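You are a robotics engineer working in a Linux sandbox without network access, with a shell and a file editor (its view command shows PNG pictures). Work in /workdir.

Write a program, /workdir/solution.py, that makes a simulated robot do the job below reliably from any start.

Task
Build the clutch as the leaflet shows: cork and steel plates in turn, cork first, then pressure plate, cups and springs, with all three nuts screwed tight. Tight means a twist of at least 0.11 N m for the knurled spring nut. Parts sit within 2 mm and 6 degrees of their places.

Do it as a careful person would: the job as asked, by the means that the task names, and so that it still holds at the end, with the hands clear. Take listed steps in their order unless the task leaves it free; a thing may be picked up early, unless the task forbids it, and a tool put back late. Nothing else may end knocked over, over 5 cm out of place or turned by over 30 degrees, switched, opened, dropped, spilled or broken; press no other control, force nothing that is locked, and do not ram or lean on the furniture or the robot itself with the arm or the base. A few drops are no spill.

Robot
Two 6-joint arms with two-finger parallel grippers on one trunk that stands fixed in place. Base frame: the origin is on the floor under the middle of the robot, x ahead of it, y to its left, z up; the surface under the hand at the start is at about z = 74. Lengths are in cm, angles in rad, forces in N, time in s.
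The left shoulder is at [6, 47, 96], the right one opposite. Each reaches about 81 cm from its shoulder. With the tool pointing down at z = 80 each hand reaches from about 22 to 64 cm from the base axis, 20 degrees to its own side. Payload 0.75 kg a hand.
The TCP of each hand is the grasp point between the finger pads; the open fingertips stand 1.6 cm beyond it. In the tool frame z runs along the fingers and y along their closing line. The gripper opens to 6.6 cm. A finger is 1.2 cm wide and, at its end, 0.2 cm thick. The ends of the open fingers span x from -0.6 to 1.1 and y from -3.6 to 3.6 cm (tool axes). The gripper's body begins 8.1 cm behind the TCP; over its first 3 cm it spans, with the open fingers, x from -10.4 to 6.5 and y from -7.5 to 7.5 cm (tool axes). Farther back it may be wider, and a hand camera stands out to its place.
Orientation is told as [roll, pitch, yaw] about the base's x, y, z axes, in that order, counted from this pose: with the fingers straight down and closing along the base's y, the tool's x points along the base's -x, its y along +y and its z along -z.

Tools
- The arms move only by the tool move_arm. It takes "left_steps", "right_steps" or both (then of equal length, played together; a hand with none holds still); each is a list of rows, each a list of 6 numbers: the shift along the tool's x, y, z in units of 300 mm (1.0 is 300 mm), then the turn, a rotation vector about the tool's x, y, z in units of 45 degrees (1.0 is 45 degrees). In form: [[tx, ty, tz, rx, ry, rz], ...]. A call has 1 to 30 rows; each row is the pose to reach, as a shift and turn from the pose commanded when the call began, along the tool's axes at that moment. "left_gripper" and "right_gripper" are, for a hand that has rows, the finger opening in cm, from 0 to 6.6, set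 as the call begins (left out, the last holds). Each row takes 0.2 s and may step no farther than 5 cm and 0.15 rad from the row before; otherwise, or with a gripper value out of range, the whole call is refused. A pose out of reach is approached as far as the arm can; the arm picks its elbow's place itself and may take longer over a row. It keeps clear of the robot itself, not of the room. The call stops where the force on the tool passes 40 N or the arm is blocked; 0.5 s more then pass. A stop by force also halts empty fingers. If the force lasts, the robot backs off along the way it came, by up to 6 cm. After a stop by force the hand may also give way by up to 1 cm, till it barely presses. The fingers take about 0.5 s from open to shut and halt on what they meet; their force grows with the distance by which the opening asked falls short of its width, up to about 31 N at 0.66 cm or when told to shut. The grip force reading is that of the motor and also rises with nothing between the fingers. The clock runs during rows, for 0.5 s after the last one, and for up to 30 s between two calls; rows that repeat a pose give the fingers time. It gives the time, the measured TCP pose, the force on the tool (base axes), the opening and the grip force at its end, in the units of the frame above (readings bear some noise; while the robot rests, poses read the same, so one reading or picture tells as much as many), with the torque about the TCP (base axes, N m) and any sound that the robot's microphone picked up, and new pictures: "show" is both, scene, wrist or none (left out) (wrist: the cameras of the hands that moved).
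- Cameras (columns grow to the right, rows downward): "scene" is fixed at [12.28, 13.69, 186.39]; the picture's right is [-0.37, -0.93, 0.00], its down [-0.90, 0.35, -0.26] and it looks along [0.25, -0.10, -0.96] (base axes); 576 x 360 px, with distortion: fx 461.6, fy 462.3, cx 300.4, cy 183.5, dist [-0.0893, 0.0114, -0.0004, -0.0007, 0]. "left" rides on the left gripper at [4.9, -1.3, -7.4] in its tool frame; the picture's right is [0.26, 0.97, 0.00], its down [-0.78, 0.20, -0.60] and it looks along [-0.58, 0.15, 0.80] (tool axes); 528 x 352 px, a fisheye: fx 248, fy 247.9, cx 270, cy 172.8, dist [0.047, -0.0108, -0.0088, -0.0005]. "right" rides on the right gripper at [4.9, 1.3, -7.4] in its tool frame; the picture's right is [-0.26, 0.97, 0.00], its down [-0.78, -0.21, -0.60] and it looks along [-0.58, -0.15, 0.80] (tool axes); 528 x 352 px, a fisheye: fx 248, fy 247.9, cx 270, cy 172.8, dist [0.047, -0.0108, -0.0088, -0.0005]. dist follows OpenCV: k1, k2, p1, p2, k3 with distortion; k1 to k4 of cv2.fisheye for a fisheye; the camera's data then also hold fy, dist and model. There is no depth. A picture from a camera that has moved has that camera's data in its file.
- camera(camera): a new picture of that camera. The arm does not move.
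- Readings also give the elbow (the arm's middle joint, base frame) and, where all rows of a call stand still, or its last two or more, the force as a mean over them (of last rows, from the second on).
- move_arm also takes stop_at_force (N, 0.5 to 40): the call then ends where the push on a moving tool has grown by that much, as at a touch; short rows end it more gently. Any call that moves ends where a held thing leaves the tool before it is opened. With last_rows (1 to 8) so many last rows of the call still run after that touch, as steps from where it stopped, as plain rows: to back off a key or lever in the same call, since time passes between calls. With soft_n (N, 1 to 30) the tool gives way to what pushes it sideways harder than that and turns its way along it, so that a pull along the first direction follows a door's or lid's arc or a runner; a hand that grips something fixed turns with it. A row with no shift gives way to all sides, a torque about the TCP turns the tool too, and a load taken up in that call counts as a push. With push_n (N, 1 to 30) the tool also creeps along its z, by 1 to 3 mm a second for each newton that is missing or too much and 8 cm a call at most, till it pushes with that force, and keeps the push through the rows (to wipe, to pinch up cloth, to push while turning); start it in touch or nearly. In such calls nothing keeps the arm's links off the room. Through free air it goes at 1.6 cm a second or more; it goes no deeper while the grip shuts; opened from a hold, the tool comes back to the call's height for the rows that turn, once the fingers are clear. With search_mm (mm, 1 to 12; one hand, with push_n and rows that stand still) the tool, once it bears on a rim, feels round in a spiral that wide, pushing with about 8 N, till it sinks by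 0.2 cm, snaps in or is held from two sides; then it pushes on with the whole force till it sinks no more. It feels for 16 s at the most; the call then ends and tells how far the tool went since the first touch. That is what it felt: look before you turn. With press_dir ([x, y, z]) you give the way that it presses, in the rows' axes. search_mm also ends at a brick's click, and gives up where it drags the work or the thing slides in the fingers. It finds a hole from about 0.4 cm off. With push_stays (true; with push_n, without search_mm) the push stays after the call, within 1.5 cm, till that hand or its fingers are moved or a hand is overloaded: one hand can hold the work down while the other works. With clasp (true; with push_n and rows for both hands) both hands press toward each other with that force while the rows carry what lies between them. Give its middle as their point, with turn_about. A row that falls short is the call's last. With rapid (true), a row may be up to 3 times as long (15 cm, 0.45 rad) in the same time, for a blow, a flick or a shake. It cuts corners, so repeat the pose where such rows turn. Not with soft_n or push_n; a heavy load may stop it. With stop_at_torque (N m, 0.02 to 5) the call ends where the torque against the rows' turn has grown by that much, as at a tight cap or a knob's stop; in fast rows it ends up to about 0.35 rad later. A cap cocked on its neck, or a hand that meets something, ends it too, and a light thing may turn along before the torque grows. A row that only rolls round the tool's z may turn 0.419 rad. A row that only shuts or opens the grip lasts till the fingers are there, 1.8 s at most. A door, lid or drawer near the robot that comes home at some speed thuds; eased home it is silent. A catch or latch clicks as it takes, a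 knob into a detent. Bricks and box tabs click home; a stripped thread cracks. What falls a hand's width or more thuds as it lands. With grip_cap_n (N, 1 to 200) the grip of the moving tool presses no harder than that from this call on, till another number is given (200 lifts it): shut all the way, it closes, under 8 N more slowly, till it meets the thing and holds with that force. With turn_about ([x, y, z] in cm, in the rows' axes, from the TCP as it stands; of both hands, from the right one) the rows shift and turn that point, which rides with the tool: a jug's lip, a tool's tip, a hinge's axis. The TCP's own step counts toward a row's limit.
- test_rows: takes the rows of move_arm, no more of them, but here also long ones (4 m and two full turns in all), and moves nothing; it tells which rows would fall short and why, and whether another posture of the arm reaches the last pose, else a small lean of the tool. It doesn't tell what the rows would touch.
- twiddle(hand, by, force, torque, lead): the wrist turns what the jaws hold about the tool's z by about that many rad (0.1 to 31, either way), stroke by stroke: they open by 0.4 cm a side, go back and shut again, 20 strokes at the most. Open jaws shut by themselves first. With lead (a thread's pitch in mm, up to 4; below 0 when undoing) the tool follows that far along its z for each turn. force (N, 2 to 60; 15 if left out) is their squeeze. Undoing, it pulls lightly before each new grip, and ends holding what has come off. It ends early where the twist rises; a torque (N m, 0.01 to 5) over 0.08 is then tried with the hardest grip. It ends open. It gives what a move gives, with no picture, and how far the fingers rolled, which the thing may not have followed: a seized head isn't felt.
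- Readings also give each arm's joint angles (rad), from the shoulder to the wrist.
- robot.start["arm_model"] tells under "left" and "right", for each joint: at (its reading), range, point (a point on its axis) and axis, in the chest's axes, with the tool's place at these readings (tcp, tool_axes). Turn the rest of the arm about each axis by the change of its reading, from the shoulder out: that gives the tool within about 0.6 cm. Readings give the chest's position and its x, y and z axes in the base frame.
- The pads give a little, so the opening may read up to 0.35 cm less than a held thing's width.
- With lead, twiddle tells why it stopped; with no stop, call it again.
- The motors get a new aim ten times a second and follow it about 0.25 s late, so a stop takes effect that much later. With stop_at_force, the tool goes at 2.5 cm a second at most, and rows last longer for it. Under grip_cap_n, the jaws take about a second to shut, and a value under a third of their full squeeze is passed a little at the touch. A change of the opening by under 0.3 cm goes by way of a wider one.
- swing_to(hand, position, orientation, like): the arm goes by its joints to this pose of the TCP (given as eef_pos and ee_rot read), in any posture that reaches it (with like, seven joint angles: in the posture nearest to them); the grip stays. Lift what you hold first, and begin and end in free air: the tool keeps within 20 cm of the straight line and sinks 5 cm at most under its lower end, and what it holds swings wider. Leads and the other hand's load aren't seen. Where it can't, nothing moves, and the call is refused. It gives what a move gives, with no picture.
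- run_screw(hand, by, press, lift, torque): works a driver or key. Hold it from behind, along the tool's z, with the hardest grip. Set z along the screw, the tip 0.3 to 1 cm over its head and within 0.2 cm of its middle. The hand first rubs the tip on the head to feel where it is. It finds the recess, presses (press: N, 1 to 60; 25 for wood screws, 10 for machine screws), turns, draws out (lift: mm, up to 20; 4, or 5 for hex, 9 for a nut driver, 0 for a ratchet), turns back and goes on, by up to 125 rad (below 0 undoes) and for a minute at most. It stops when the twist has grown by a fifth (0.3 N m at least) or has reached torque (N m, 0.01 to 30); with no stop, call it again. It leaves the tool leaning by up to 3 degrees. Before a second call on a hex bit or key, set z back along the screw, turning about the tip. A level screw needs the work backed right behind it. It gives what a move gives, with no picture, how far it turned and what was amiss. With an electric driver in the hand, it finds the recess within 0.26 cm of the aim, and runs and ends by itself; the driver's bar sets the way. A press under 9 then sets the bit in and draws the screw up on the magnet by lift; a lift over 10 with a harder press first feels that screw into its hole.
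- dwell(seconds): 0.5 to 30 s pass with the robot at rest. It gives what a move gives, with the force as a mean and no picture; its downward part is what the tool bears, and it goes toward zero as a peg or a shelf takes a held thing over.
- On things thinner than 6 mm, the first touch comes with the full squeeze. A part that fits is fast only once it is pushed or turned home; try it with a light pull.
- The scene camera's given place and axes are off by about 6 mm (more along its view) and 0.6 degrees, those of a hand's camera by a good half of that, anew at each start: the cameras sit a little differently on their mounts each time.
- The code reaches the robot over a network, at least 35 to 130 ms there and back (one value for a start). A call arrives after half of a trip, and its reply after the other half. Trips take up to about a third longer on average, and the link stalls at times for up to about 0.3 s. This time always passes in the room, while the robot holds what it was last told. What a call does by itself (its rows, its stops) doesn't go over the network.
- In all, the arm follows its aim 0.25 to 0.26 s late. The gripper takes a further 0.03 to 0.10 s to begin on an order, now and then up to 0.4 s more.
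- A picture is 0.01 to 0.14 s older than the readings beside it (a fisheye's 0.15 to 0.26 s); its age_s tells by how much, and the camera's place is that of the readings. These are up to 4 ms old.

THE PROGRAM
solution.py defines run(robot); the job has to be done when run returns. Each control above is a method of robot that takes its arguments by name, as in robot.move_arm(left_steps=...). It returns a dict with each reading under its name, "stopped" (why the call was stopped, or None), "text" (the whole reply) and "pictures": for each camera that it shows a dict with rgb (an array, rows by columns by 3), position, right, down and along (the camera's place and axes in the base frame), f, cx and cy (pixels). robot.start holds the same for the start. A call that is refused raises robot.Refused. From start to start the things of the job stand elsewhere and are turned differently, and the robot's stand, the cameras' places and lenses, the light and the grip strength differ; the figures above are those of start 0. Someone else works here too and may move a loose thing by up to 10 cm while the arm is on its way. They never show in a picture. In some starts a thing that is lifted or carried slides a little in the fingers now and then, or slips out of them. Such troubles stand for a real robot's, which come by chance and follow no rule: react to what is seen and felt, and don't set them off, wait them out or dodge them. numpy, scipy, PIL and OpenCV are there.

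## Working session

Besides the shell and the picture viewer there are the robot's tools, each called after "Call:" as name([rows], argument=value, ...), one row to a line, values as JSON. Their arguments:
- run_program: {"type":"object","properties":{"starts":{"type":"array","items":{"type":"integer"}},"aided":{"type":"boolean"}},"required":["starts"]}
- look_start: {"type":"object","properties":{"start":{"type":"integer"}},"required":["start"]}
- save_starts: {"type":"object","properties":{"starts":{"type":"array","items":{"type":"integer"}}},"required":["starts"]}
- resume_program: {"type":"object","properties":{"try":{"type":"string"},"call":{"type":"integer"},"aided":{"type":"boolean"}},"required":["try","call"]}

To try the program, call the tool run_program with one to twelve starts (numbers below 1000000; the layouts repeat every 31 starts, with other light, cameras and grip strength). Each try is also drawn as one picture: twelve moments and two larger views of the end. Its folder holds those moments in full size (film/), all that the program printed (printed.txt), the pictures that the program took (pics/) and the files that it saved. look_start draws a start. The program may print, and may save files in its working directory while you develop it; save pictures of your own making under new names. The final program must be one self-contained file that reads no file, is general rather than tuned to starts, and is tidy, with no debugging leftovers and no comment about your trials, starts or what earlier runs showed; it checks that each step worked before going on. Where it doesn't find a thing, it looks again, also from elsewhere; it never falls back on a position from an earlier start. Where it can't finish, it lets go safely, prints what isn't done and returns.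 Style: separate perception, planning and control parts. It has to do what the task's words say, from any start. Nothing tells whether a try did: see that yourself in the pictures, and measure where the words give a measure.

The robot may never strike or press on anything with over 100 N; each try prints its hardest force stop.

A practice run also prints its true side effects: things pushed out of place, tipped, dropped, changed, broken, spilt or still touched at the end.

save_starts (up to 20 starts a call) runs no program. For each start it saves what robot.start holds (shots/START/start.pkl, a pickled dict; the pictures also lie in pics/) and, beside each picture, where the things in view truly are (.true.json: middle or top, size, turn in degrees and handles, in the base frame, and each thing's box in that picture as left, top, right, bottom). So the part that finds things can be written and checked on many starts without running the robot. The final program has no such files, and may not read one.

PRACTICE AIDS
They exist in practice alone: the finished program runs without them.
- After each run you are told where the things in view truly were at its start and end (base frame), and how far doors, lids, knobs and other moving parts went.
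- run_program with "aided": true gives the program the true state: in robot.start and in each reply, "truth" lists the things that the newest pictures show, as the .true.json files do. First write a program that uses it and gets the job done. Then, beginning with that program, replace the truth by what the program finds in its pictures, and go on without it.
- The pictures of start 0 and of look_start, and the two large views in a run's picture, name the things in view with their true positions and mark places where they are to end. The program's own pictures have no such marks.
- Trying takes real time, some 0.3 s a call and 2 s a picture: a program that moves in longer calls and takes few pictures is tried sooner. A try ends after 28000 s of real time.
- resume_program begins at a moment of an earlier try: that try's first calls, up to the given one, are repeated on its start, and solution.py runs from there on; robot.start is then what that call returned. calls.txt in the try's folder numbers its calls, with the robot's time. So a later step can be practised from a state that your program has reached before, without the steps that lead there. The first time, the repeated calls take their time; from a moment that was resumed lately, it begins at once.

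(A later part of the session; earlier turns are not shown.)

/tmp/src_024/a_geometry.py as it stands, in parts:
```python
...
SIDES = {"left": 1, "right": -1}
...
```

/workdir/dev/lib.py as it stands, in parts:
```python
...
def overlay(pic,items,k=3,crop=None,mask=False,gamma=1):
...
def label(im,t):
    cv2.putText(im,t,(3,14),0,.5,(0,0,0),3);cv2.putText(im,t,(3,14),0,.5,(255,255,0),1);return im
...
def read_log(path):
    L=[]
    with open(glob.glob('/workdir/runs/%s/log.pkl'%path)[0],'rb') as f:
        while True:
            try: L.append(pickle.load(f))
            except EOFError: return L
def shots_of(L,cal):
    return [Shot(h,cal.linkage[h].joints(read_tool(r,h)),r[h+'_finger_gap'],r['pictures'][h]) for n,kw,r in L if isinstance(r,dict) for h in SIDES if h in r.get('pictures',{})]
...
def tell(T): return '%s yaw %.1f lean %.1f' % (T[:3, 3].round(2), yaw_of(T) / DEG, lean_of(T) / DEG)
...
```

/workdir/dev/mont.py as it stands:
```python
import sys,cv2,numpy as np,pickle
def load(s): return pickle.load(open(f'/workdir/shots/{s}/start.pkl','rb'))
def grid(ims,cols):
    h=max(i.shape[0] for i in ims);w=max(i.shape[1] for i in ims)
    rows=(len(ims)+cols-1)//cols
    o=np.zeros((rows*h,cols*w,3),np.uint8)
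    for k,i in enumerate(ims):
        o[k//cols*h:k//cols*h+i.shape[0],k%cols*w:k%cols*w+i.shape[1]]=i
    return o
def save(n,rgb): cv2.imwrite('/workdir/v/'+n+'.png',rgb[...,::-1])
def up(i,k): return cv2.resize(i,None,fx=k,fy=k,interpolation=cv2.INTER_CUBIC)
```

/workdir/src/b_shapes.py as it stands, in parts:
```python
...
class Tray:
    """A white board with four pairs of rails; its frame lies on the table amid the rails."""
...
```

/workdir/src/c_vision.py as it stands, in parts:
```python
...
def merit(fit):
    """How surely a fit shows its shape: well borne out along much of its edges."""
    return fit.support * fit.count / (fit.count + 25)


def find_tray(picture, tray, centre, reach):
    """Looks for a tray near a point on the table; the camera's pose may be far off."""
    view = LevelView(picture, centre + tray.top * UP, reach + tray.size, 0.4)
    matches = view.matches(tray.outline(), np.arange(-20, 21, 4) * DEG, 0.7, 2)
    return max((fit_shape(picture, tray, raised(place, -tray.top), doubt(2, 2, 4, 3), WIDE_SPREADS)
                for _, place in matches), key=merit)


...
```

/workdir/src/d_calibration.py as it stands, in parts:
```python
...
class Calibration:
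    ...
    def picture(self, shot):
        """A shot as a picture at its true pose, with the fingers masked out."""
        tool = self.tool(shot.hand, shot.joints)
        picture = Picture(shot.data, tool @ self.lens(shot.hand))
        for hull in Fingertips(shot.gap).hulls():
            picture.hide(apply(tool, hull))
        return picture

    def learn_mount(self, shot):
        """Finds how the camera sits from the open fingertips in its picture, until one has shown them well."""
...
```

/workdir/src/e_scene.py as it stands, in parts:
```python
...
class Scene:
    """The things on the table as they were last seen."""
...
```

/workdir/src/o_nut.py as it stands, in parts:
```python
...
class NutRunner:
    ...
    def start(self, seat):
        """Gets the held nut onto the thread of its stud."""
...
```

View /workdir/runs/025_start110/pics/000_scene.png

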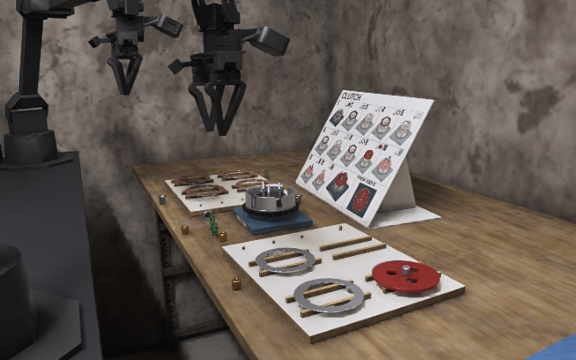

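```bash
cd /workdir; cat dev/lib.py; cat src/d_calibration.py; cat build.sh; cat exp/f2.py; ls exp; cat exp/harness.py 2>/dev/null
```

```text
import os,glob,pickle,json,sys
os.environ['OPENBLAS_NUM_THREADS']='1'
for f in sorted(glob.glob('/workdir/src/*.py')): exec(compile(open(f).read(),f,'exec'))
from mont import load,grid,save,up
np.set_printoptions(suppress=True,linewidth=200,precision=2)
def read_cam(d):
    u,_,v=np.linalg.svd(np.c_[d['right'],d['down'],d['along']]);return pose(u@v,d['position'])
def overlay(pic,items,k=3,crop=None,mask=False,gamma=1):
    im=(255*(np.clip(pic.colour,0,255)/255)**gamma).astype(np.uint8)
    if mask: im[pic.free==0]=im[pic.free==0]//2+np.array([0,0,100],np.uint8)
    im=up(im,k).copy();U=[]
    for it,col in zip(items,[(0,255,0),(255,0,255),(0,255,255),(255,255,0)]*9):
        P,D,s=it[0].edges(pic.eye_in(it[1]));u=pic.project(apply(it[1],P[s]));u=u[pic.shows(u)];U.append(u)
        for a in u: cv2.circle(im,tuple(int(v) for v in ((a+.5)*k-.5)*4),3,col,-1,cv2.LINE_AA,2)
    if crop:
        u=np.concatenate(U);c=((u.min(0)+u.max(0))/2 if len(u) else np.array([264,100]))
        x0=int(np.clip(c[0]-crop[0]/2,0,528-crop[0]));y0=int(np.clip(c[1]-crop[1]/2,0,352-crop[1]))
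        im=im[y0*k:(y0+crop[1])*k,x0*k:(x0+crop[0])*k]
    return np.ascontiguousarray(im)
def label(im,t):
    cv2.putText(im,t,(3,14),0,.5,(0,0,0),3);cv2.putText(im,t,(3,14),0,.5,(255,255,0),1);return im
def shape_bundle(views,names,prior,spreads=(2,1.5,1,1,.8,.7,.7),sig=.3):
    """views: [pic, shape, guess, pose]; tunes class attributes"""
    cls=type(views[0][1]);x0=np.array([getattr(cls,n) for n in names],float)
    for sp in spreads:
        H=np.eye(len(names))/sig**2;x=np.array([getattr(cls,n) for n in names],float);b=H@(x0-x)
        for v in views:
            pic,sh,g,T=v;f=fit_shape(pic,sh,g,prior,(sp,),T);v[3]=T=f.pose
            eye=pic.eye_in(T);P,D,s=sh.edges(eye);s=s&pic.shows(pic.project(apply(T,P)))
            if s.sum()<8: continue
            m,w,J,_=edge_offsets(pic,T,P[s],D[s],sp);S=[];w=w*.15
            for n in names:
                a=getattr(cls,n);setattr(cls,n,a+1e-4);S.append(np.sum(J[:,:3]*(sh.edges(eye)[0]-P)[s],1)/1e-4);setattr(cls,n,a)
            S=np.array(S).T;A=np.linalg.inv(J.T*w@J+prior);C=S.T*w@J
            H+=S.T*w@S-C@A@C.T;b+=S.T*w@m-C@A@(J.T*w@m+prior@step_between(T,g))
        for n,v in zip(names,x+np.linalg.solve(H,b)): setattr(cls,n,float(v))
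    print(', '.join('%s %.3f(%.3f)'%(n,getattr(cls,n),e) for n,e in zip(names,np.sqrt(np.diag(np.linalg.inv(H))))))
def start_pic(S,h):
    d=S['pictures'][h];pic=Picture(d,read_cam(d));f=None
    for hull in Fingertips(S[h+'_finger_gap']).hulls(): pic.hide(apply(f.pose,hull))
    return pic
def read_log(path):
    L=[]
    with open(glob.glob('/workdir/runs/%s/log.pkl'%path)[0],'rb') as f:
        while True:
            try: L.append(pickle.load(f))
            except EOFError: return L
def shots_of(L,cal):
    return [Shot(h,cal.linkage[h].joints(read_tool(r,h)),r[h+'_finger_gap'],r['pictures'][h]) for n,kw,r in L if isinstance(r,dict) for h in SIDES if h in r.get('pictures',{})]
def standing(p): return flat_pose(p[0,3],p[1,3],TABLE,yaw_of(p))
def calibrate(L,most=40):
    S=L[0][2];cal=Calibration(S);SH=shots_of(L,cal);tr={};B=None
    for sh in SH[:2]:
        side=SIDES[sh.hand];cal.learn_mount(sh);pic=cal.picture(sh);f=find_tray(pic,Tray(side),np.array([48,10+32*side,74.]),22)
        tr[sh.hand]=Thing(Tray(side),standing(f.pose));cal.note(sh,pic,tr[sh.hand],f)
    cal.solve(4)
    for k,sh in enumerate(SH[2:most]):
        pic=cal.picture(sh)
        for t in tr.values():
            if pic.shows(pic.project(apply(t.pose,t.shape.edges(None)[0]))).mean()<.35: continue
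            f=nearby_fit(pic,t.shape,t.pose,doubt(1,1,2,2))
            if merit(f)<.6: f=max(f,find_tray(pic,t.shape,t.pose[:3,3],5),key=merit)
            if merit(f)>.55: cal.note(sh,pic,t,f)
        cal.solve(2)
    return cal,SH,tr
def all_truth(L):
    things=[]
    for n,kw,r in L:
        for t in (r.get('truth',[]) if isinstance(r,dict) else []):
            things=[o for o in things if np.linalg.norm(np.array(o['centre'])-t['centre'])>.6 or o['name']!=t['name']]+[t]
    return things
KIND={'cork plate':CorkPlate,'steel plate':SteelPlate,'pressure plate':PressurePlate,'spring cup':Cup,'clutch spring':Spring,'knurled spring nut':Nut}
class _U(pickle.Unpickler):
    def persistent_load(s,i): return None
    def find_class(s,m,n):
        if m=='<run_path>': return globals().get(n) or type(n,(),{})
        return super().find_class(m,n)
def state(run,n): return _U(open(glob.glob('/workdir/runs/%s*/state_%d.pkl'%(run,n))[0],'rb')).load()[1]
def survey_data(run):
    p=sorted(glob.glob('/workdir/runs/%s/state_*.pkl'%run),key=lambda p:int(p.split('_')[-1][:-4]))[0]
    sc,shots=_U(open(p,'rb')).load()[1][:2];L=read_log(run)[:27]
    return sc,shots,all_truth(L)
def saved(run,k=0): return _U(open(sorted(glob.glob('/workdir/runs/%s/state_*.pkl'%run),key=lambda p:int(p.split('_')[-1][:-4]))[k],'rb')).load()[1]

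def note(*a): pass
def tell(T): return '%s yaw %.1f lean %.1f' % (T[:3, 3].round(2), yaw_of(T) / DEG, lean_of(T) / DEG)
def true_near(*a): return ''
def in_tool(a, b): return np.r_[b[:3, 3] - a[:3, 3], turn_vector(b[:3, :3] @ a[:3, :3].T) / DEG]
class _J(pickle.Unpickler):
    def persistent_load(s,i): return None
    def find_class(s,m,n): return globals()[n] if m=='sol' else super().find_class(m,n)
def job_at(run,n): return _J(open('/tmp/rp/%s/job_%d.pkl'%(run,n),'rb')).load()
def shot_at(L,cal,k):
    r=L[k][2];h=[h for h in SIDES if h in r.get('pictures',{})][0]
    return Shot(h,cal.linkage[h].joints(read_tool(r,h)),r[h+'_finger_gap'],r['pictures'][h])
# --------------------------------------------------------------------------
# Perception: how far the hands and their cameras truly are from the readings
# --------------------------------------------------------------------------

Sighting = namedtuple("Sighting", "hand joints landmark view covariance")
Shot = namedtuple("Shot", "hand joints gap data")


def read_tool(reply, hand):
    rotation = Rotation.from_euler("xyz", reply[hand + "_ee_rot"]).as_matrix()
    return pose(rotation @ DOWNWARD, reply[hand + "_eef_pos"])


def read_camera(data):
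    rotation = Rotation.from_matrix(np.c_[data["right"], data["down"], data["along"]])
    return pose(rotation.as_matrix(), data["position"])


def swings(axes, points, frame):
    """The steps of a frame, in its own axes, for turns about some axes through points."""
    return np.c_[np.cross(axes, frame[:3, 3] - points) @ frame[:3, :3], axes @ frame[:3, :3]].T


class Calibration:
    """Fits each arm's errors to its sightings of landmarks that stand on the table.

    An arm has six joint offsets, three sags under its weight and six errors of its camera's mount.
    """

    SAGGING = [1, 2, 4]
    SPREADS = np.r_[[3 * DEG] * 6, [0.5 * DEG] * 3, [0.3] * 3, [0.35 * DEG] * 3]
    JOINT_NOISE = 0.0015
    MOST_SIGHTINGS = 90

    def __init__(self, start):
        self.linkage, self.mount, self.errors, self.prior = {}, {}, {}, {}
        self.sightings, self.mount_support = [], dict.fromkeys(SIDES, 0.4)
        for hand, side in SIDES.items():
            self.linkage[hand] = linkage = Linkage(start["arm_model"][hand], np.array(start["chest position"]))
            self.mount[hand] = inverse(read_tool(start, hand)) @ read_camera(start["pictures"][hand])
            self.errors[hand] = np.zeros(15)
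            information = np.diag(self.SPREADS ** -2)
            usual = pose(DOWNWARD, (42, 25 * side, 85))
            tip = swings(*linkage.axes(linkage.joints(usual)), usual)[:3] / 0.7
            information[:6, :6] += tip.T @ tip
            self.prior[hand] = information, np.zeros(15)

    def offsets(self, hand, joints):
        offsets = self.errors[hand][:6].copy()
        offsets[self.SAGGING] += self.errors[hand][6:9] * self.linkage[hand].levers(joints)
        return offsets

    def tool(self, hand, joints):
        """The true pose of a tool at these joint readings."""
        return self.linkage[hand].forward(joints + self.offsets(hand, joints))

    def lens(self, hand):
        """The camera's pose in its tool's frame."""
        return self.mount[hand] @ step_pose(self.errors[hand][9:])

    def joints(self, hand, tool, least_elbow=0.0):
        """The joint readings at which a tool truly has this pose."""
        true = self.linkage[hand].joints(tool, least_elbow)
        return true - self.offsets(hand, true - self.offsets(hand, true))

    def picture(self, shot):
        """A shot as a picture at its true pose, with the fingers masked out."""
        tool = self.tool(shot.hand, shot.joints)
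        picture = Picture(shot.data, tool @ self.lens(shot.hand))
        for hull in Fingertips(shot.gap).hulls():
            picture.hide(apply(tool, hull))
        return picture

    def learn_mount(self, shot):
        """Finds how the camera sits from the open fingertips in its picture, until one has shown them well."""
        mount = self.mount[shot.hand]
        if self.mount_support[shot.hand] > 0.7:
            return
        fit = find_fingertips(Picture(shot.data, mount), shot.gap)
        note('mount', shot.hand, fit.pose[:3, 3], '%.2f' % fit.support)
        if fit.support <= self.mount_support[shot.hand]:
            return
        errors = step_between(mount, inverse(fit.pose) @ mount)
        answer = self.mount_answer(mount, np.eye(4))
        information = answer.T @ fit.information @ answer + np.diag(self.SPREADS[9:] ** -2)
        self.errors[shot.hand][9:] = self.prior[shot.hand][1][9:] = errors
        self.prior[shot.hand][0][9:, 9:] = information
        self.mount_support[shot.hand] = fit.support

    @staticmethod
    def mount_answer(camera, seen):
        axes = camera[:3, :3].T
        return np.c_[np.r_[(axes @ seen[:3, :3]).T, np.zeros((3, 3))], swings(axes, camera[:3, 3], seen)]

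    def note(self, shot, picture, landmark, fit):
        covariance = np.linalg.inv(fit.information + doubt(5, 5, 10, 10))
        view = inverse(picture.camera) @ fit.pose
        self.sightings.append(Sighting(shot.hand, shot.joints, landmark, view, covariance))
        if len(self.sightings) > self.MOST_SIGHTINGS:
            self.sightings.pop(self.most_redundant())

    def most_redundant(self):
        joints = np.array([sighting.joints for sighting in self.sightings])
        same = np.array([[a.landmark is b.landmark and a.hand == b.hand for a in self.sightings]
                         for b in self.sightings])
        distance = np.linalg.norm(joints[:, None] - joints[None], axis=2)
        return int(np.argmin(np.where(np.triu(same, 1), distance, np.inf).min(axis=1)))

    def linearised(self, sighting):
        """A sighting's miss, its weight, and how it answers the arm's errors and the landmark's place."""
        hand, joints, linkage = sighting.hand, sighting.joints, self.linkage[sighting.hand]
        true = joints + self.offsets(hand, joints)
        camera = linkage.forward(true) @ self.lens(hand)
        seen = camera @ sighting.view
        by_joints = swings(*linkage.axes(true), seen)
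        by_arm = np.c_[by_joints, by_joints[:, self.SAGGING] * linkage.levers(joints),
                       self.mount_answer(camera, seen)]
        by_landmark = -np.eye(6)[:, [0, 1, 5]]
        weight = np.linalg.inv(sighting.covariance + self.JOINT_NOISE ** 2 * by_joints @ by_joints.T
                               + np.linalg.inv(doubt(0.03, 0.04, 0.08, 0.08)))
        return step_between(seen, sighting.landmark.pose), weight, np.c_[by_arm, by_landmark]

    def solve(self, rounds=2):
        landmarks = list({id(sighting.landmark): sighting.landmark for sighting in self.sightings}.values())
        start = {hand: 15 * k for k, hand in enumerate(SIDES)}
        size = 30 + 3 * len(landmarks)
        for remaining in reversed(range(rounds)):
            information, pull = 1e-6 * np.eye(size), np.zeros(size)
            for hand, (prior, mean) in self.prior.items():
                span = slice(start[hand], start[hand] + 15)
                information[span, span] += prior
                pull[span] += prior @ (mean - self.errors[hand])
            for sighting in self.sightings:
                miss, weight, answer = self.linearised(sighting)
                weight = weight / (1 + miss @ weight @ miss / (20 * 3 ** remaining))
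                columns = np.r_[start[sighting.hand] + np.arange(15),
                                30 + 3 * landmarks.index(sighting.landmark) + np.arange(3)]
                information[np.ix_(columns, columns)] += answer.T @ weight @ answer
                pull[columns] += answer.T @ weight @ miss
            step = np.linalg.solve(information, pull)
            for hand in SIDES:
                self.errors[hand] += step[start[hand]:start[hand] + 15]
            for landmark, (x, y, yaw) in zip(landmarks, step[30:].reshape(-1, 3)):
                landmark.pose = landmark.pose @ flat_pose(x, y, 0, yaw)


#!/bin/bash
# build.sh            -> final solution.py ;  build.sh exp.py -> solution.py with harness + experiment
cd /workdir
if [ -z "$1" ]; then cat src/*.py > solution.py; else (echo "import os;os.environ['OPENBLAS_NUM_THREADS']='1'"; cat src/*.py dev/harness.py "$@") > solution.py; fi
python3 -m py_compile solution.py && wc -l solution.py
import resource
START=int(os.getcwd().split('_start')[-1]) if '_start' in os.getcwd() else 0
exec(open('/workdir/exp/modes.py').read())
class TimeUp(Exception): pass
def spoil(job,name,shift,yaw):
    insert=Fitter.insert;done=[]
    def bad(s,seat):
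        if done or not seat.shape.name.startswith(name): return insert(s,seat)
        done.append(1);seat=s.bring(seat);seat=seat._replace(pose=shifted(seat.pose,shift)@pose(rot_z(yaw*DEG)));note('SPOILED')
        s.worker.arm.edge(s.over_seat(seat,s.OVER_WALL-.2),s.worker.load.foot());s.leave(4.5)
    Fitter.insert=bad
def run(robot):
    t=time.time();robot=logged(robot);mode=MODES.get(START,'')
    send=Arm.send
    def timed(s,*a,**k):
        if time.time()-t>LIMIT: raise TimeUp
        return send(s,*a,**k)
    Arm.send=timed
    job=Job(robot)
    try:
        try:
            if 'rings' in mode: job.open_seats=job.open_seats[:8]
            if 'steels' in mode:
                S=job.open_seats;job.open_seats=[S[0]]+[S[1]._replace(pose=raised(S[1].pose,.2*k)) for k in range(2 if START in SPOIL else 3)]
            if START in SPOIL: spoil(job,*SPOIL[START])
            job.persist(job.surveyor.take_stock)
            note('STOCK',[(s.name,job.scene.missing(s)) for s in (CorkPlate,SteelPlate,PressurePlate,Cup,Spring,Nut) if job.scene.missing(s)])
            if 'small' in mode:
                job.scene.basket.shape.mounted+=[Thing(s.shape,s.pose) for s in job.open_seats[:7]];del job.open_seats[:7]
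                _m=Scene.missing;Scene.missing=lambda s,sh:0 if sh.name in('cork plate','steel plate') else _m(s,sh)
            while job.open_seats:
                note('SEAT',job.open_seats[0].shape.name,'sim %.0f real %.0f'%(robot.last['time'],time.time()-t));job.fill(job.open_seats[0])
        except Impasse as e: print('Cannot go on:',e);note('IMPASSE',e)
        job.finish()
    except TimeUp: print('time up')
    finally: note('END sim %.0f real %.0f cpu %.0f rss %.0f'%(robot.last['time'],time.time()-t,time.process_time(),resource.getrusage(0).ru_maxrss/1e3))
e1.py
e2.py
e3.py
e4.py
e5.py
e6.py
e7.py
e8.py
f1.py
f2.py
modes.py
```

```bash
cd /workdir; ls runs/025_start110 | head -20; ls runs/025_start110/pics | head -30; head -30 runs/025_start110/calls.txt | cut -c1-200
```

```text
calls.txt
film
film.png
log.pkl
notes.txt
pics
printed.txt
solution.py
000_left.json
000_left.png
000_right.json
000_right.png
000_scene.json
000_scene.png
002_left.json
002_left.png
004_left.json
004_left.png
005_left.json
005_left.png
007_left.json
007_left.png
008_left.json
008_left.png
010_left.json
010_left.png
011_left.json
011_left.png
013_left.json
013_left.png
014_left.json
014_left.png
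016_left.json
016_left.png
017_left.json
017_left.png
019_left.json
019_left.png
1 3.5 s move_arm
2 6.7 s move_arm
3 9.6 s move_arm
4 12.5 s move_arm
5 14.6 s move_arm
6 18.0 s move_arm
7 22.0 s move_arm
8 26.2 s move_arm
9 29.7 s move_arm
10 32.9 s move_arm
11 35.5 s move_arm
12 38.2 s move_arm
13 41.1 s move_arm
14 44.0 s move_arm
15 47.1 s move_arm
16 50.7 s move_arm
17 53.5 s move_arm
18 56.2 s move_arm
19 60.9 s move_arm
20 64.5 s move_arm
21 68.4 s move_arm
22 72.8 s move_arm
23 75.4 s move_arm
24 77.9 s move_arm
25 86.1 s move_arm
26 93.1 s move_arm
27 96.7 s move_arm
28 99.2 s move_arm
29 107.1 s move_arm
30 110.1 s move_arm
```

```bash
cd /workdir/dev; cat > x1.py <<'E'
from lib import *
run=sys.argv[1]
L=read_log(run);S=L[0][2]
def note(*a): print(*a)
sc=Scene(S);cal=sc.calibration;SH=shots_of(L[:24],cal);ims=[]
for sh in SH[:2]:
    cal.learn_mount(sh);pic=cal.picture(sh);side=SIDES[sh.hand]
    f=find_tray(pic,Tray(side),np.array([48,10+32*side,74.]),22);print(sh.hand,tell(f.pose),f.support,f.count,merit(f))
    ims.append(overlay(pic,[(Tray(side),f.pose)],2))
save('a',np.vstack(ims))
print([(t['name'],t['centre']) for t in S['truth']])
E
python3 x1.py 025_start110
```

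```text
left [54.61 31.16 75.43] yaw -0.5 lean 2.5 0.7574127538792043 160 0.6550596790306632
right [ 20.13 -11.42  73.86] yaw 0.5 lean 0.2 0.7966390192811096 59 0.5595440730664937
[('clutch basket', [55.4, -0.6, 78.3]), ('cork plate', [46.7, 22.7, 76.5]), ('steel plate', [47.2, -26.3, 76.4]), ('cork plate', [60.3, 22.7, 76.5]), ('steel plate', [47.7, -40.1, 76.4]), ('cork plate', [46.7, 36.5, 76.5]), ('steel plate', [61.3, -39.6, 76.4]), ('cork plate', [60.3, 36.5, 76.5]), ('pressure plate', [60.8, -40.8, 77.3]), ('spring cup', [43.1, 7.4, 74.9]), ('clutch spring', [41.4, -4.6, 75.5]), ('spring cup', [66.6, 8.6, 75.0]), ('clutch spring', [69.1, 35.6, 75.5]), ('spring cup', [36.0, 23.9, 75.0]), ('clutch spring', [42.1, -0.4, 75.5]), ('knurled spring nut', [38.0, -28.3, 74.8])]
```

View /workdir/v/a.png

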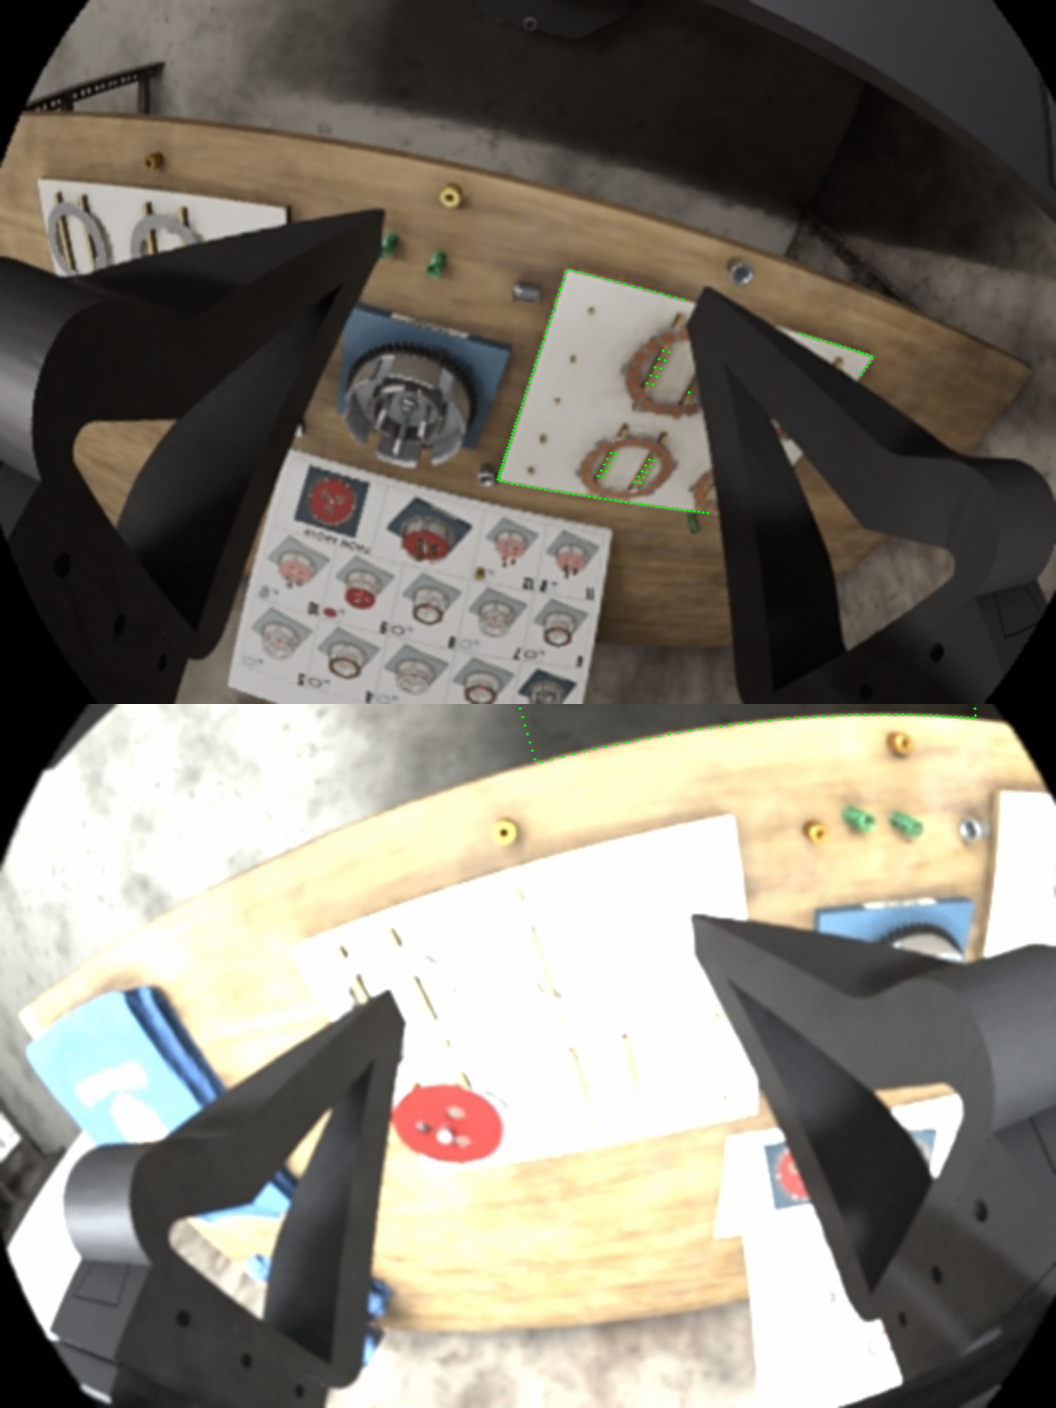

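```bash
cd /workdir/dev; cat > x2.py <<'E'
from lib import *
run=sys.argv[1]
L=read_log(run);ims=[]
for k,(n,kw,r) in enumerate(L):
    if isinstance(r,dict) and 'right' in r.get('pictures',{}):
        ims.append((k,r['pictures']['right']['rgb']))
print([k for k,_ in ims][:80])
sel=[i for i in ims if i[0] in map(int,sys.argv[2:])]
save('a',grid([label(im.copy(),str(k)) for k,im in sel],3))
E
python3 x2.py 025_start110 17 19 22 91 92 93 97 98 99 107 108 109
```

```text
[0, 15, 16, 17, 18, 19, 20, 21, 22, 23, 24, 25, 34, 35, 36, 37, 41, 42, 43, 44, 45, 46, 90, 91, 92, 93, 94, 95, 96, 97, 98, 99, 106, 107, 110, 111, 116, 117, 118, 119, 120, 121, 122, 123, 124, 125, 126, 142, 143, 144, 145, 146, 147, 148, 149, 156, 169, 173, 174, 178, 179, 180, 181, 182, 183, 184, 185, 186, 187, 192, 196, 216, 217, 218, 219, 220, 221, 222, 223, 224]
```

View /workdir/v/a.png

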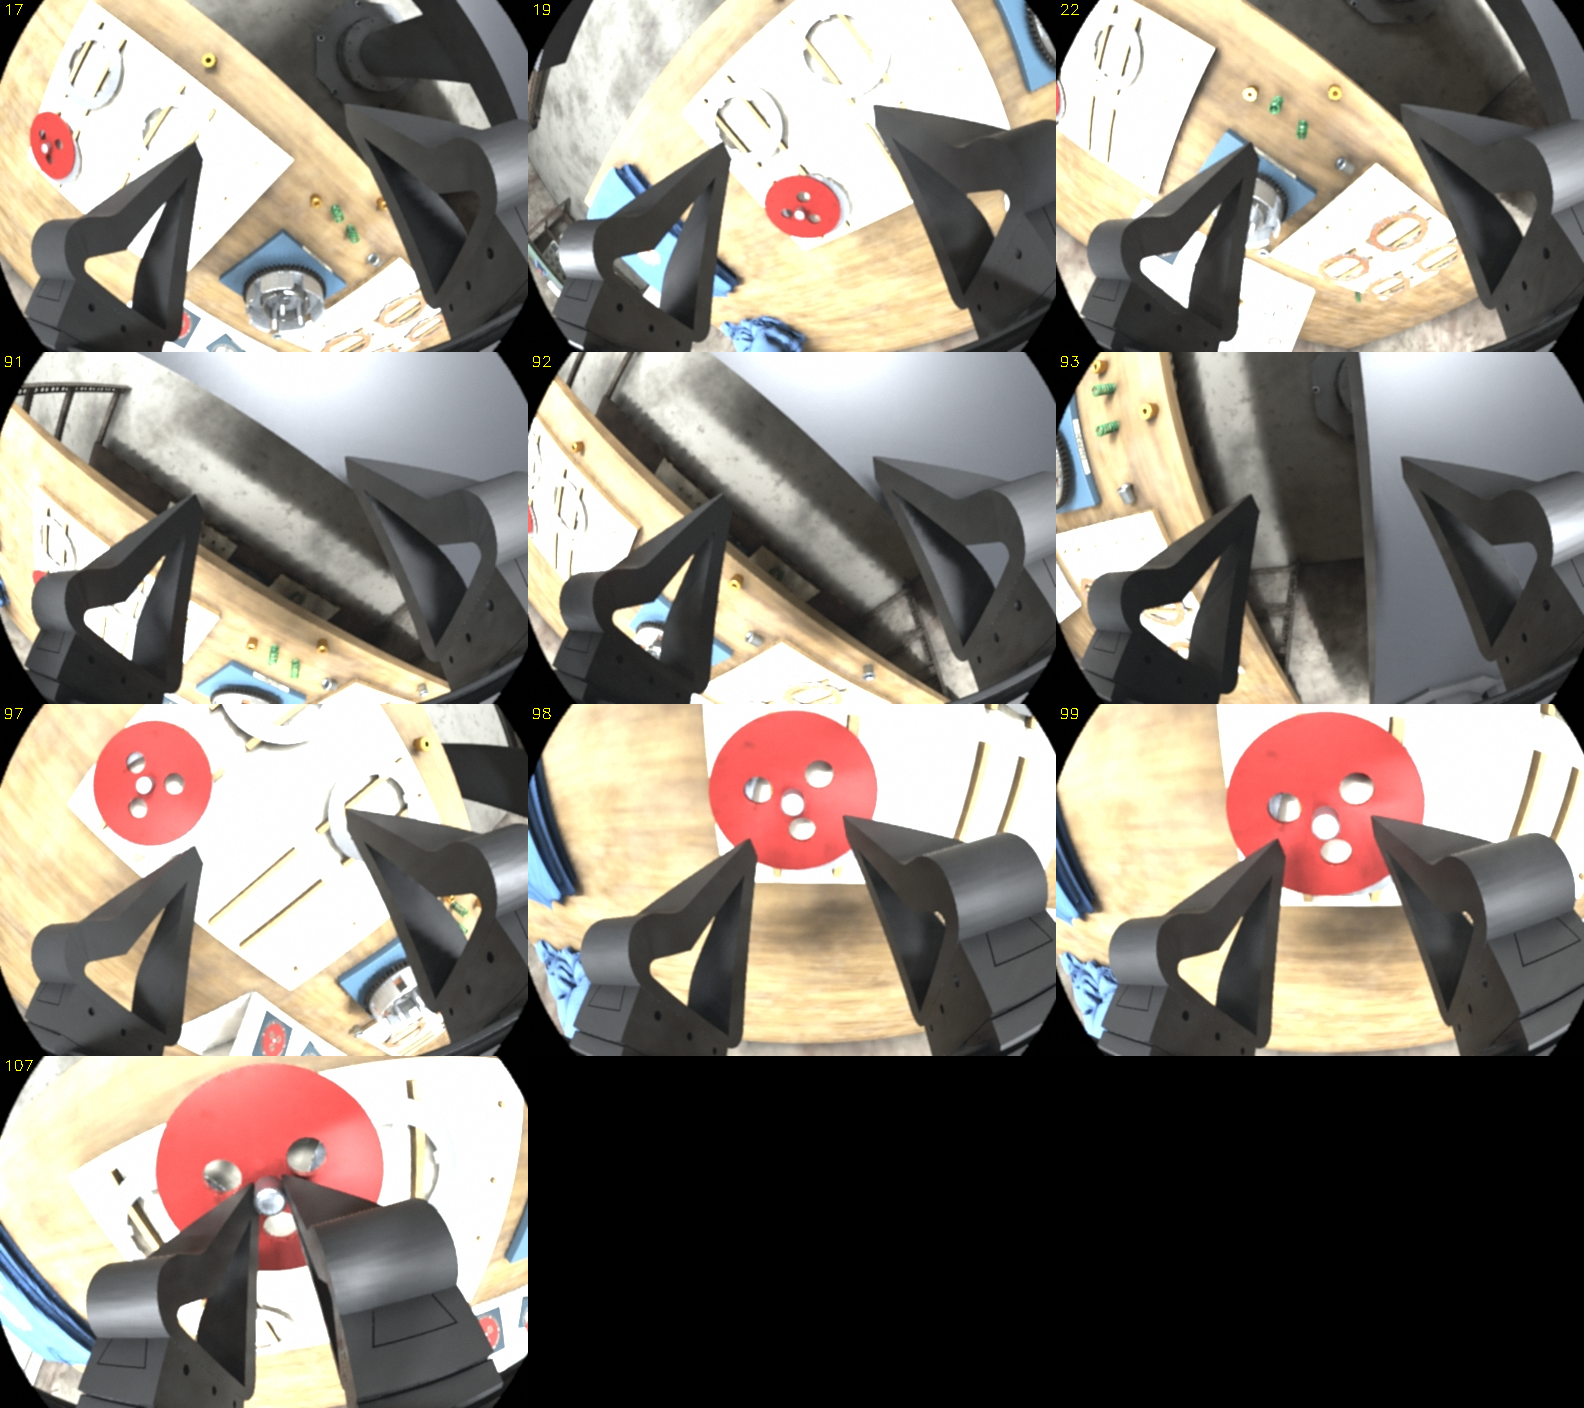

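Call:
save_starts(starts=[200,201,202,203,204,205,206,207,208,209,210,211,212,213,214,215,216,217,218,219])

```text
shots/200: start.pkl, pics/000_scene.true.json, pics/000_right.true.json, pics/000_left.true.json
shots/201: start.pkl, pics/000_scene.true.json, pics/000_right.true.json, pics/000_left.true.json
shots/202: start.pkl, pics/000_scene.true.json, pics/000_right.true.json, pics/000_left.true.json
shots/203: start.pkl, pics/000_scene.true.json, pics/000_right.true.json, pics/000_left.true.json
shots/204: start.pkl, pics/000_scene.true.json, pics/000_right.true.json, pics/000_left.true.json
shots/205: start.pkl, pics/000_scene.true.json, pics/000_right.true.json, pics/000_left.true.json
shots/206: start.pkl, pics/000_scene.true.json, pics/000_right.true.json, pics/000_left.true.json
shots/207: start.pkl, pics/000_scene.true.json, pics/000_right.true.json, pics/000_left.true.json
shots/208: start.pkl, pics/000_scene.true.json, pics/000_right.true.json, pics/000_left.true.json
shots/209: start.pkl, pics/000_scene.true.json, pics/000_right.true.json, pics/000_left.true.json
shots/210: start.pkl, pics/000_scene.true.json, pics/000_right.true.json, pics/000_left.true.json
shots/211: start.pkl, pics/000_scene.true.json, pics/000_right.true.json, pics/000_left.true.json
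shots/212: start.pkl, pics/000_scene.true.json, pics/000_right.true.json, pics/000_left.true.json
shots/213: start.pkl, pics/000_scene.true.json, pics/000_right.true.json, pics/000_left.true.json
shots/214: start.pkl, pics/000_scene.true.json, pics/000_right.true.json, pics/000_left.true.json
shots/215: start.pkl, pics/000_scene.true.json, pics/000_right.true.json, pics/000_left.true.json
shots/216: start.pkl, pics/000_scene.true.json, pics/000_right.true.json, pics/000_left.true.json
shots/217: start.pkl, pics/000_scene.true.json, pics/000_right.true.json, pics/000_left.true.json
shots/218: start.pkl, pics/000_scene.true.json, pics/000_right.true.json, pics/000_left.true.json
shots/219: start.pkl, pics/000_scene.true.json, pics/000_right.true.json, pics/000_left.true.json
```

Call:
save_starts(starts=[220,221,222,223,224,225,226,227,228,229,230,231,232,233,234,235,236,237,238,239])

```text
shots/220: start.pkl, pics/000_scene.true.json, pics/000_right.true.json, pics/000_left.true.json
shots/221: start.pkl, pics/000_scene.true.json, pics/000_right.true.json, pics/000_left.true.json
shots/222: start.pkl, pics/000_scene.true.json, pics/000_right.true.json, pics/000_left.true.json
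shots/223: start.pkl, pics/000_scene.true.json, pics/000_right.true.json, pics/000_left.true.json
shots/224: start.pkl, pics/000_scene.true.json, pics/000_right.true.json, pics/000_left.true.json
shots/225: start.pkl, pics/000_scene.true.json, pics/000_right.true.json, pics/000_left.true.json
shots/226: start.pkl, pics/000_scene.true.json, pics/000_right.true.json, pics/000_left.true.json
shots/227: start.pkl, pics/000_scene.true.json, pics/000_right.true.json, pics/000_left.true.json
shots/228: start.pkl, pics/000_scene.true.json, pics/000_right.true.json, pics/000_left.true.json
shots/229: start.pkl, pics/000_scene.true.json, pics/000_right.true.json, pics/000_left.true.json
shots/230: start.pkl, pics/000_scene.true.json, pics/000_right.true.json, pics/000_left.true.json
shots/231: start.pkl, pics/000_scene.true.json, pics/000_right.true.json, pics/000_left.true.json
shots/232: start.pkl, pics/000_scene.true.json, pics/000_right.true.json, pics/000_left.true.json
shots/233: start.pkl, pics/000_scene.true.json, pics/000_right.true.json, pics/000_left.true.json
shots/234: start.pkl, pics/000_scene.true.json, pics/000_right.true.json, pics/000_left.true.json
shots/235: start.pkl, pics/000_scene.true.json, pics/000_right.true.json, pics/000_left.true.json
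shots/236: start.pkl, pics/000_scene.true.json, pics/000_right.true.json, pics/000_left.true.json
shots/237: start.pkl, pics/000_scene.true.json, pics/000_right.true.json, pics/000_left.true.json
shots/238: start.pkl, pics/000_scene.true.json, pics/000_right.true.json, pics/000_left.true.json
shots/239: start.pkl, pics/000_scene.true.json, pics/000_right.true.json, pics/000_left.true.json
```

Call:
save_starts(starts=[240,241,242,243,244,245,246,247,248,249,250,251,252,253,254,255,256,257,258,259])

```text
shots/240: start.pkl, pics/000_scene.true.json, pics/000_right.true.json, pics/000_left.true.json
shots/241: start.pkl, pics/000_scene.true.json, pics/000_right.true.json, pics/000_left.true.json
shots/242: start.pkl, pics/000_scene.true.json, pics/000_right.true.json, pics/000_left.true.json
shots/243: start.pkl, pics/000_scene.true.json, pics/000_right.true.json, pics/000_left.true.json
shots/244: start.pkl, pics/000_scene.true.json, pics/000_right.true.json, pics/000_left.true.json
shots/245: start.pkl, pics/000_scene.true.json, pics/000_right.true.json, pics/000_left.true.json
shots/246: start.pkl, pics/000_scene.true.json, pics/000_right.true.json, pics/000_left.true.json
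shots/247: start.pkl, pics/000_scene.true.json, pics/000_right.true.json, pics/000_left.true.json
shots/248: start.pkl, pics/000_scene.true.json, pics/000_right.true.json, pics/000_left.true.json
shots/249: start.pkl, pics/000_scene.true.json, pics/000_right.true.json, pics/000_left.true.json
shots/250: start.pkl, pics/000_scene.true.json, pics/000_right.true.json, pics/000_left.true.json
shots/251: start.pkl, pics/000_scene.true.json, pics/000_right.true.json, pics/000_left.true.json
shots/252: start.pkl, pics/000_scene.true.json, pics/000_right.true.json, pics/000_left.true.json
shots/253: start.pkl, pics/000_scene.true.json, pics/000_right.true.json, pics/000_left.true.json
shots/254: start.pkl, pics/000_scene.true.json, pics/000_right.true.json, pics/000_left.true.json
shots/255: start.pkl, pics/000_scene.true.json, pics/000_right.true.json, pics/000_left.true.json
shots/256: start.pkl, pics/000_scene.true.json, pics/000_right.true.json, pics/000_left.true.json
shots/257: start.pkl, pics/000_scene.true.json, pics/000_right.true.json, pics/000_left.true.json
shots/258: start.pkl, pics/000_scene.true.json, pics/000_right.true.json, pics/000_left.true.json
shots/259: start.pkl, pics/000_scene.true.json, pics/000_right.true.json, pics/000_left.true.json
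```

```bash
cd /workdir/dev; cat > x3.py <<'E'
from lib import *
def starts():
    for p in sorted(glob.glob('/workdir/shots/*/start.pkl'),key=lambda p:int(p.split('/')[-2])):
        yield int(p.split('/')[-2]),pickle.load(open(p,'rb'))
    for p in sorted(glob.glob('/workdir/runs/025_*/log.pkl')):
        yield int(p.split('/')[-2].split('start')[1]),pickle.load(open(p,'rb'))[2]
if __name__=='__main__':
    R=[]
    for k,S in starts():
        for h in SIDES:
            im=S['pictures'][h]['rgb'];R.append(((im.min(2)>=250).mean(),np.percentile(im.max(2),90),k,h,im))
    R.sort(key=lambda r:-r[0])
    print([(round(r[0],2),r[2],r[3][0]) for r in R[:50]],len(R))
    ims=[label(r[4].copy(),'%d %s'%r[2:4]) for r in R if r[3]=='right'][:9]
    R.sort(key=lambda r:r[1]);print([(r[1],r[2],r[3][0]) for r in R[:20]])
    ims+=[label(r[4].copy(),'%d %s'%r[2:4]) for r in R][:3]
    save('a',grid(ims,3))
E
python3 x3.py
```

```text
[(np.float64(0.24), 110, 'r'), (np.float64(0.21), 201, 'r'), (np.float64(0.16), 240, 'r'), (np.float64(0.13), 32, 'l'), (np.float64(0.13), 22, 'l'), (np.float64(0.11), 252, 'l'), (np.float64(0.1), 32, 'r'), (np.float64(0.1), 14, 'l'), (np.float64(0.1), 208, 'l'), (np.float64(0.08), 250, 'r'), (np.float64(0.08), 239, 'l'), (np.float64(0.08), 0, 'l'), (np.float64(0.07), 244, 'r'), (np.float64(0.06), 221, 'r'), (np.float64(0.06), 218, 'l'), (np.float64(0.05), 204, 'r'), (np.float64(0.05), 252, 'r'), (np.float64(0.05), 227, 'r'), (np.float64(0.05), 206, 'l'), (np.float64(0.05), 206, 'r'), (np.float64(0.03), 211, 'r'), (np.float64(0.03), 201, 'l'), (np.float64(0.03), 257, 'r'), (np.float64(0.03), 10, 'r'), (np.float64(0.03), 1, 'r'), (np.float64(0.02), 19, 'r'), (np.float64(0.02), 3, 'r'), (np.float64(0.02), 31, 'l'), (np.float64(0.02), 232, 'r'), (np.float64(0.01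), 244, 'l'), (np.float64(0.01), 220, 'l'), (np.float64(0.01), 0, 'r'), (np.float64(0.01), 107, 'l'), (np.float64(0.01), 228, 'r'), (np.float64(0.01), 20, 'r'), (np.float64(0.01), 228, 'l'), (np.float64(0.01), 256, 'r'), (np.float64(0.01), 100, 'l'), (np.float64(0.01), 207, 'r'), (np.float64(0.0), 256, 'l'), (np.float64(0.0), 30, 'l'), (np.float64(0.0), 241, 'r'), (np.float64(0.0), 212, 'r'), (np.float64(0.0), 224, 'r'), (np.float64(0.0), 25, 'l'), (np.float64(0.0), 106, 'r'), (np.float64(0.0), 230, 'r'), (np.float64(0.0), 222, 'r'), (np.float64(0.0), 243, 'r'), (np.float64(0.0), 249, 'l')] 212
[(np.float64(134.0), 210, 'r'), (np.float64(145.0), 100, 'r'), (np.float64(156.0), 21, 'l'), (np.float64(168.0), 110, 'l'), (np.float64(169.0), 7, 'r'), (np.float64(169.0), 231, 'r'), (np.float64(175.0), 18, 'r'), (np.float64(175.0), 25, 'r'), (np.float64(176.0), 102, 'r'), (np.float64(178.0), 238, 'r'), (np.float64(181.0), 213, 'r'), (np.float64(184.0), 235, 'l'), (np.float64(184.0), 248, 'r'), (np.float64(187.0), 208, 'r'), (np.float64(190.0), 27, 'r'), (np.float64(191.0), 17, 'r'), (np.float64(192.0), 245, 'l'), (np.float64(193.0), 20, 'l'), (np.float64(193.0), 237, 'l'), (np.float64(194.0), 254, 'r')]
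```

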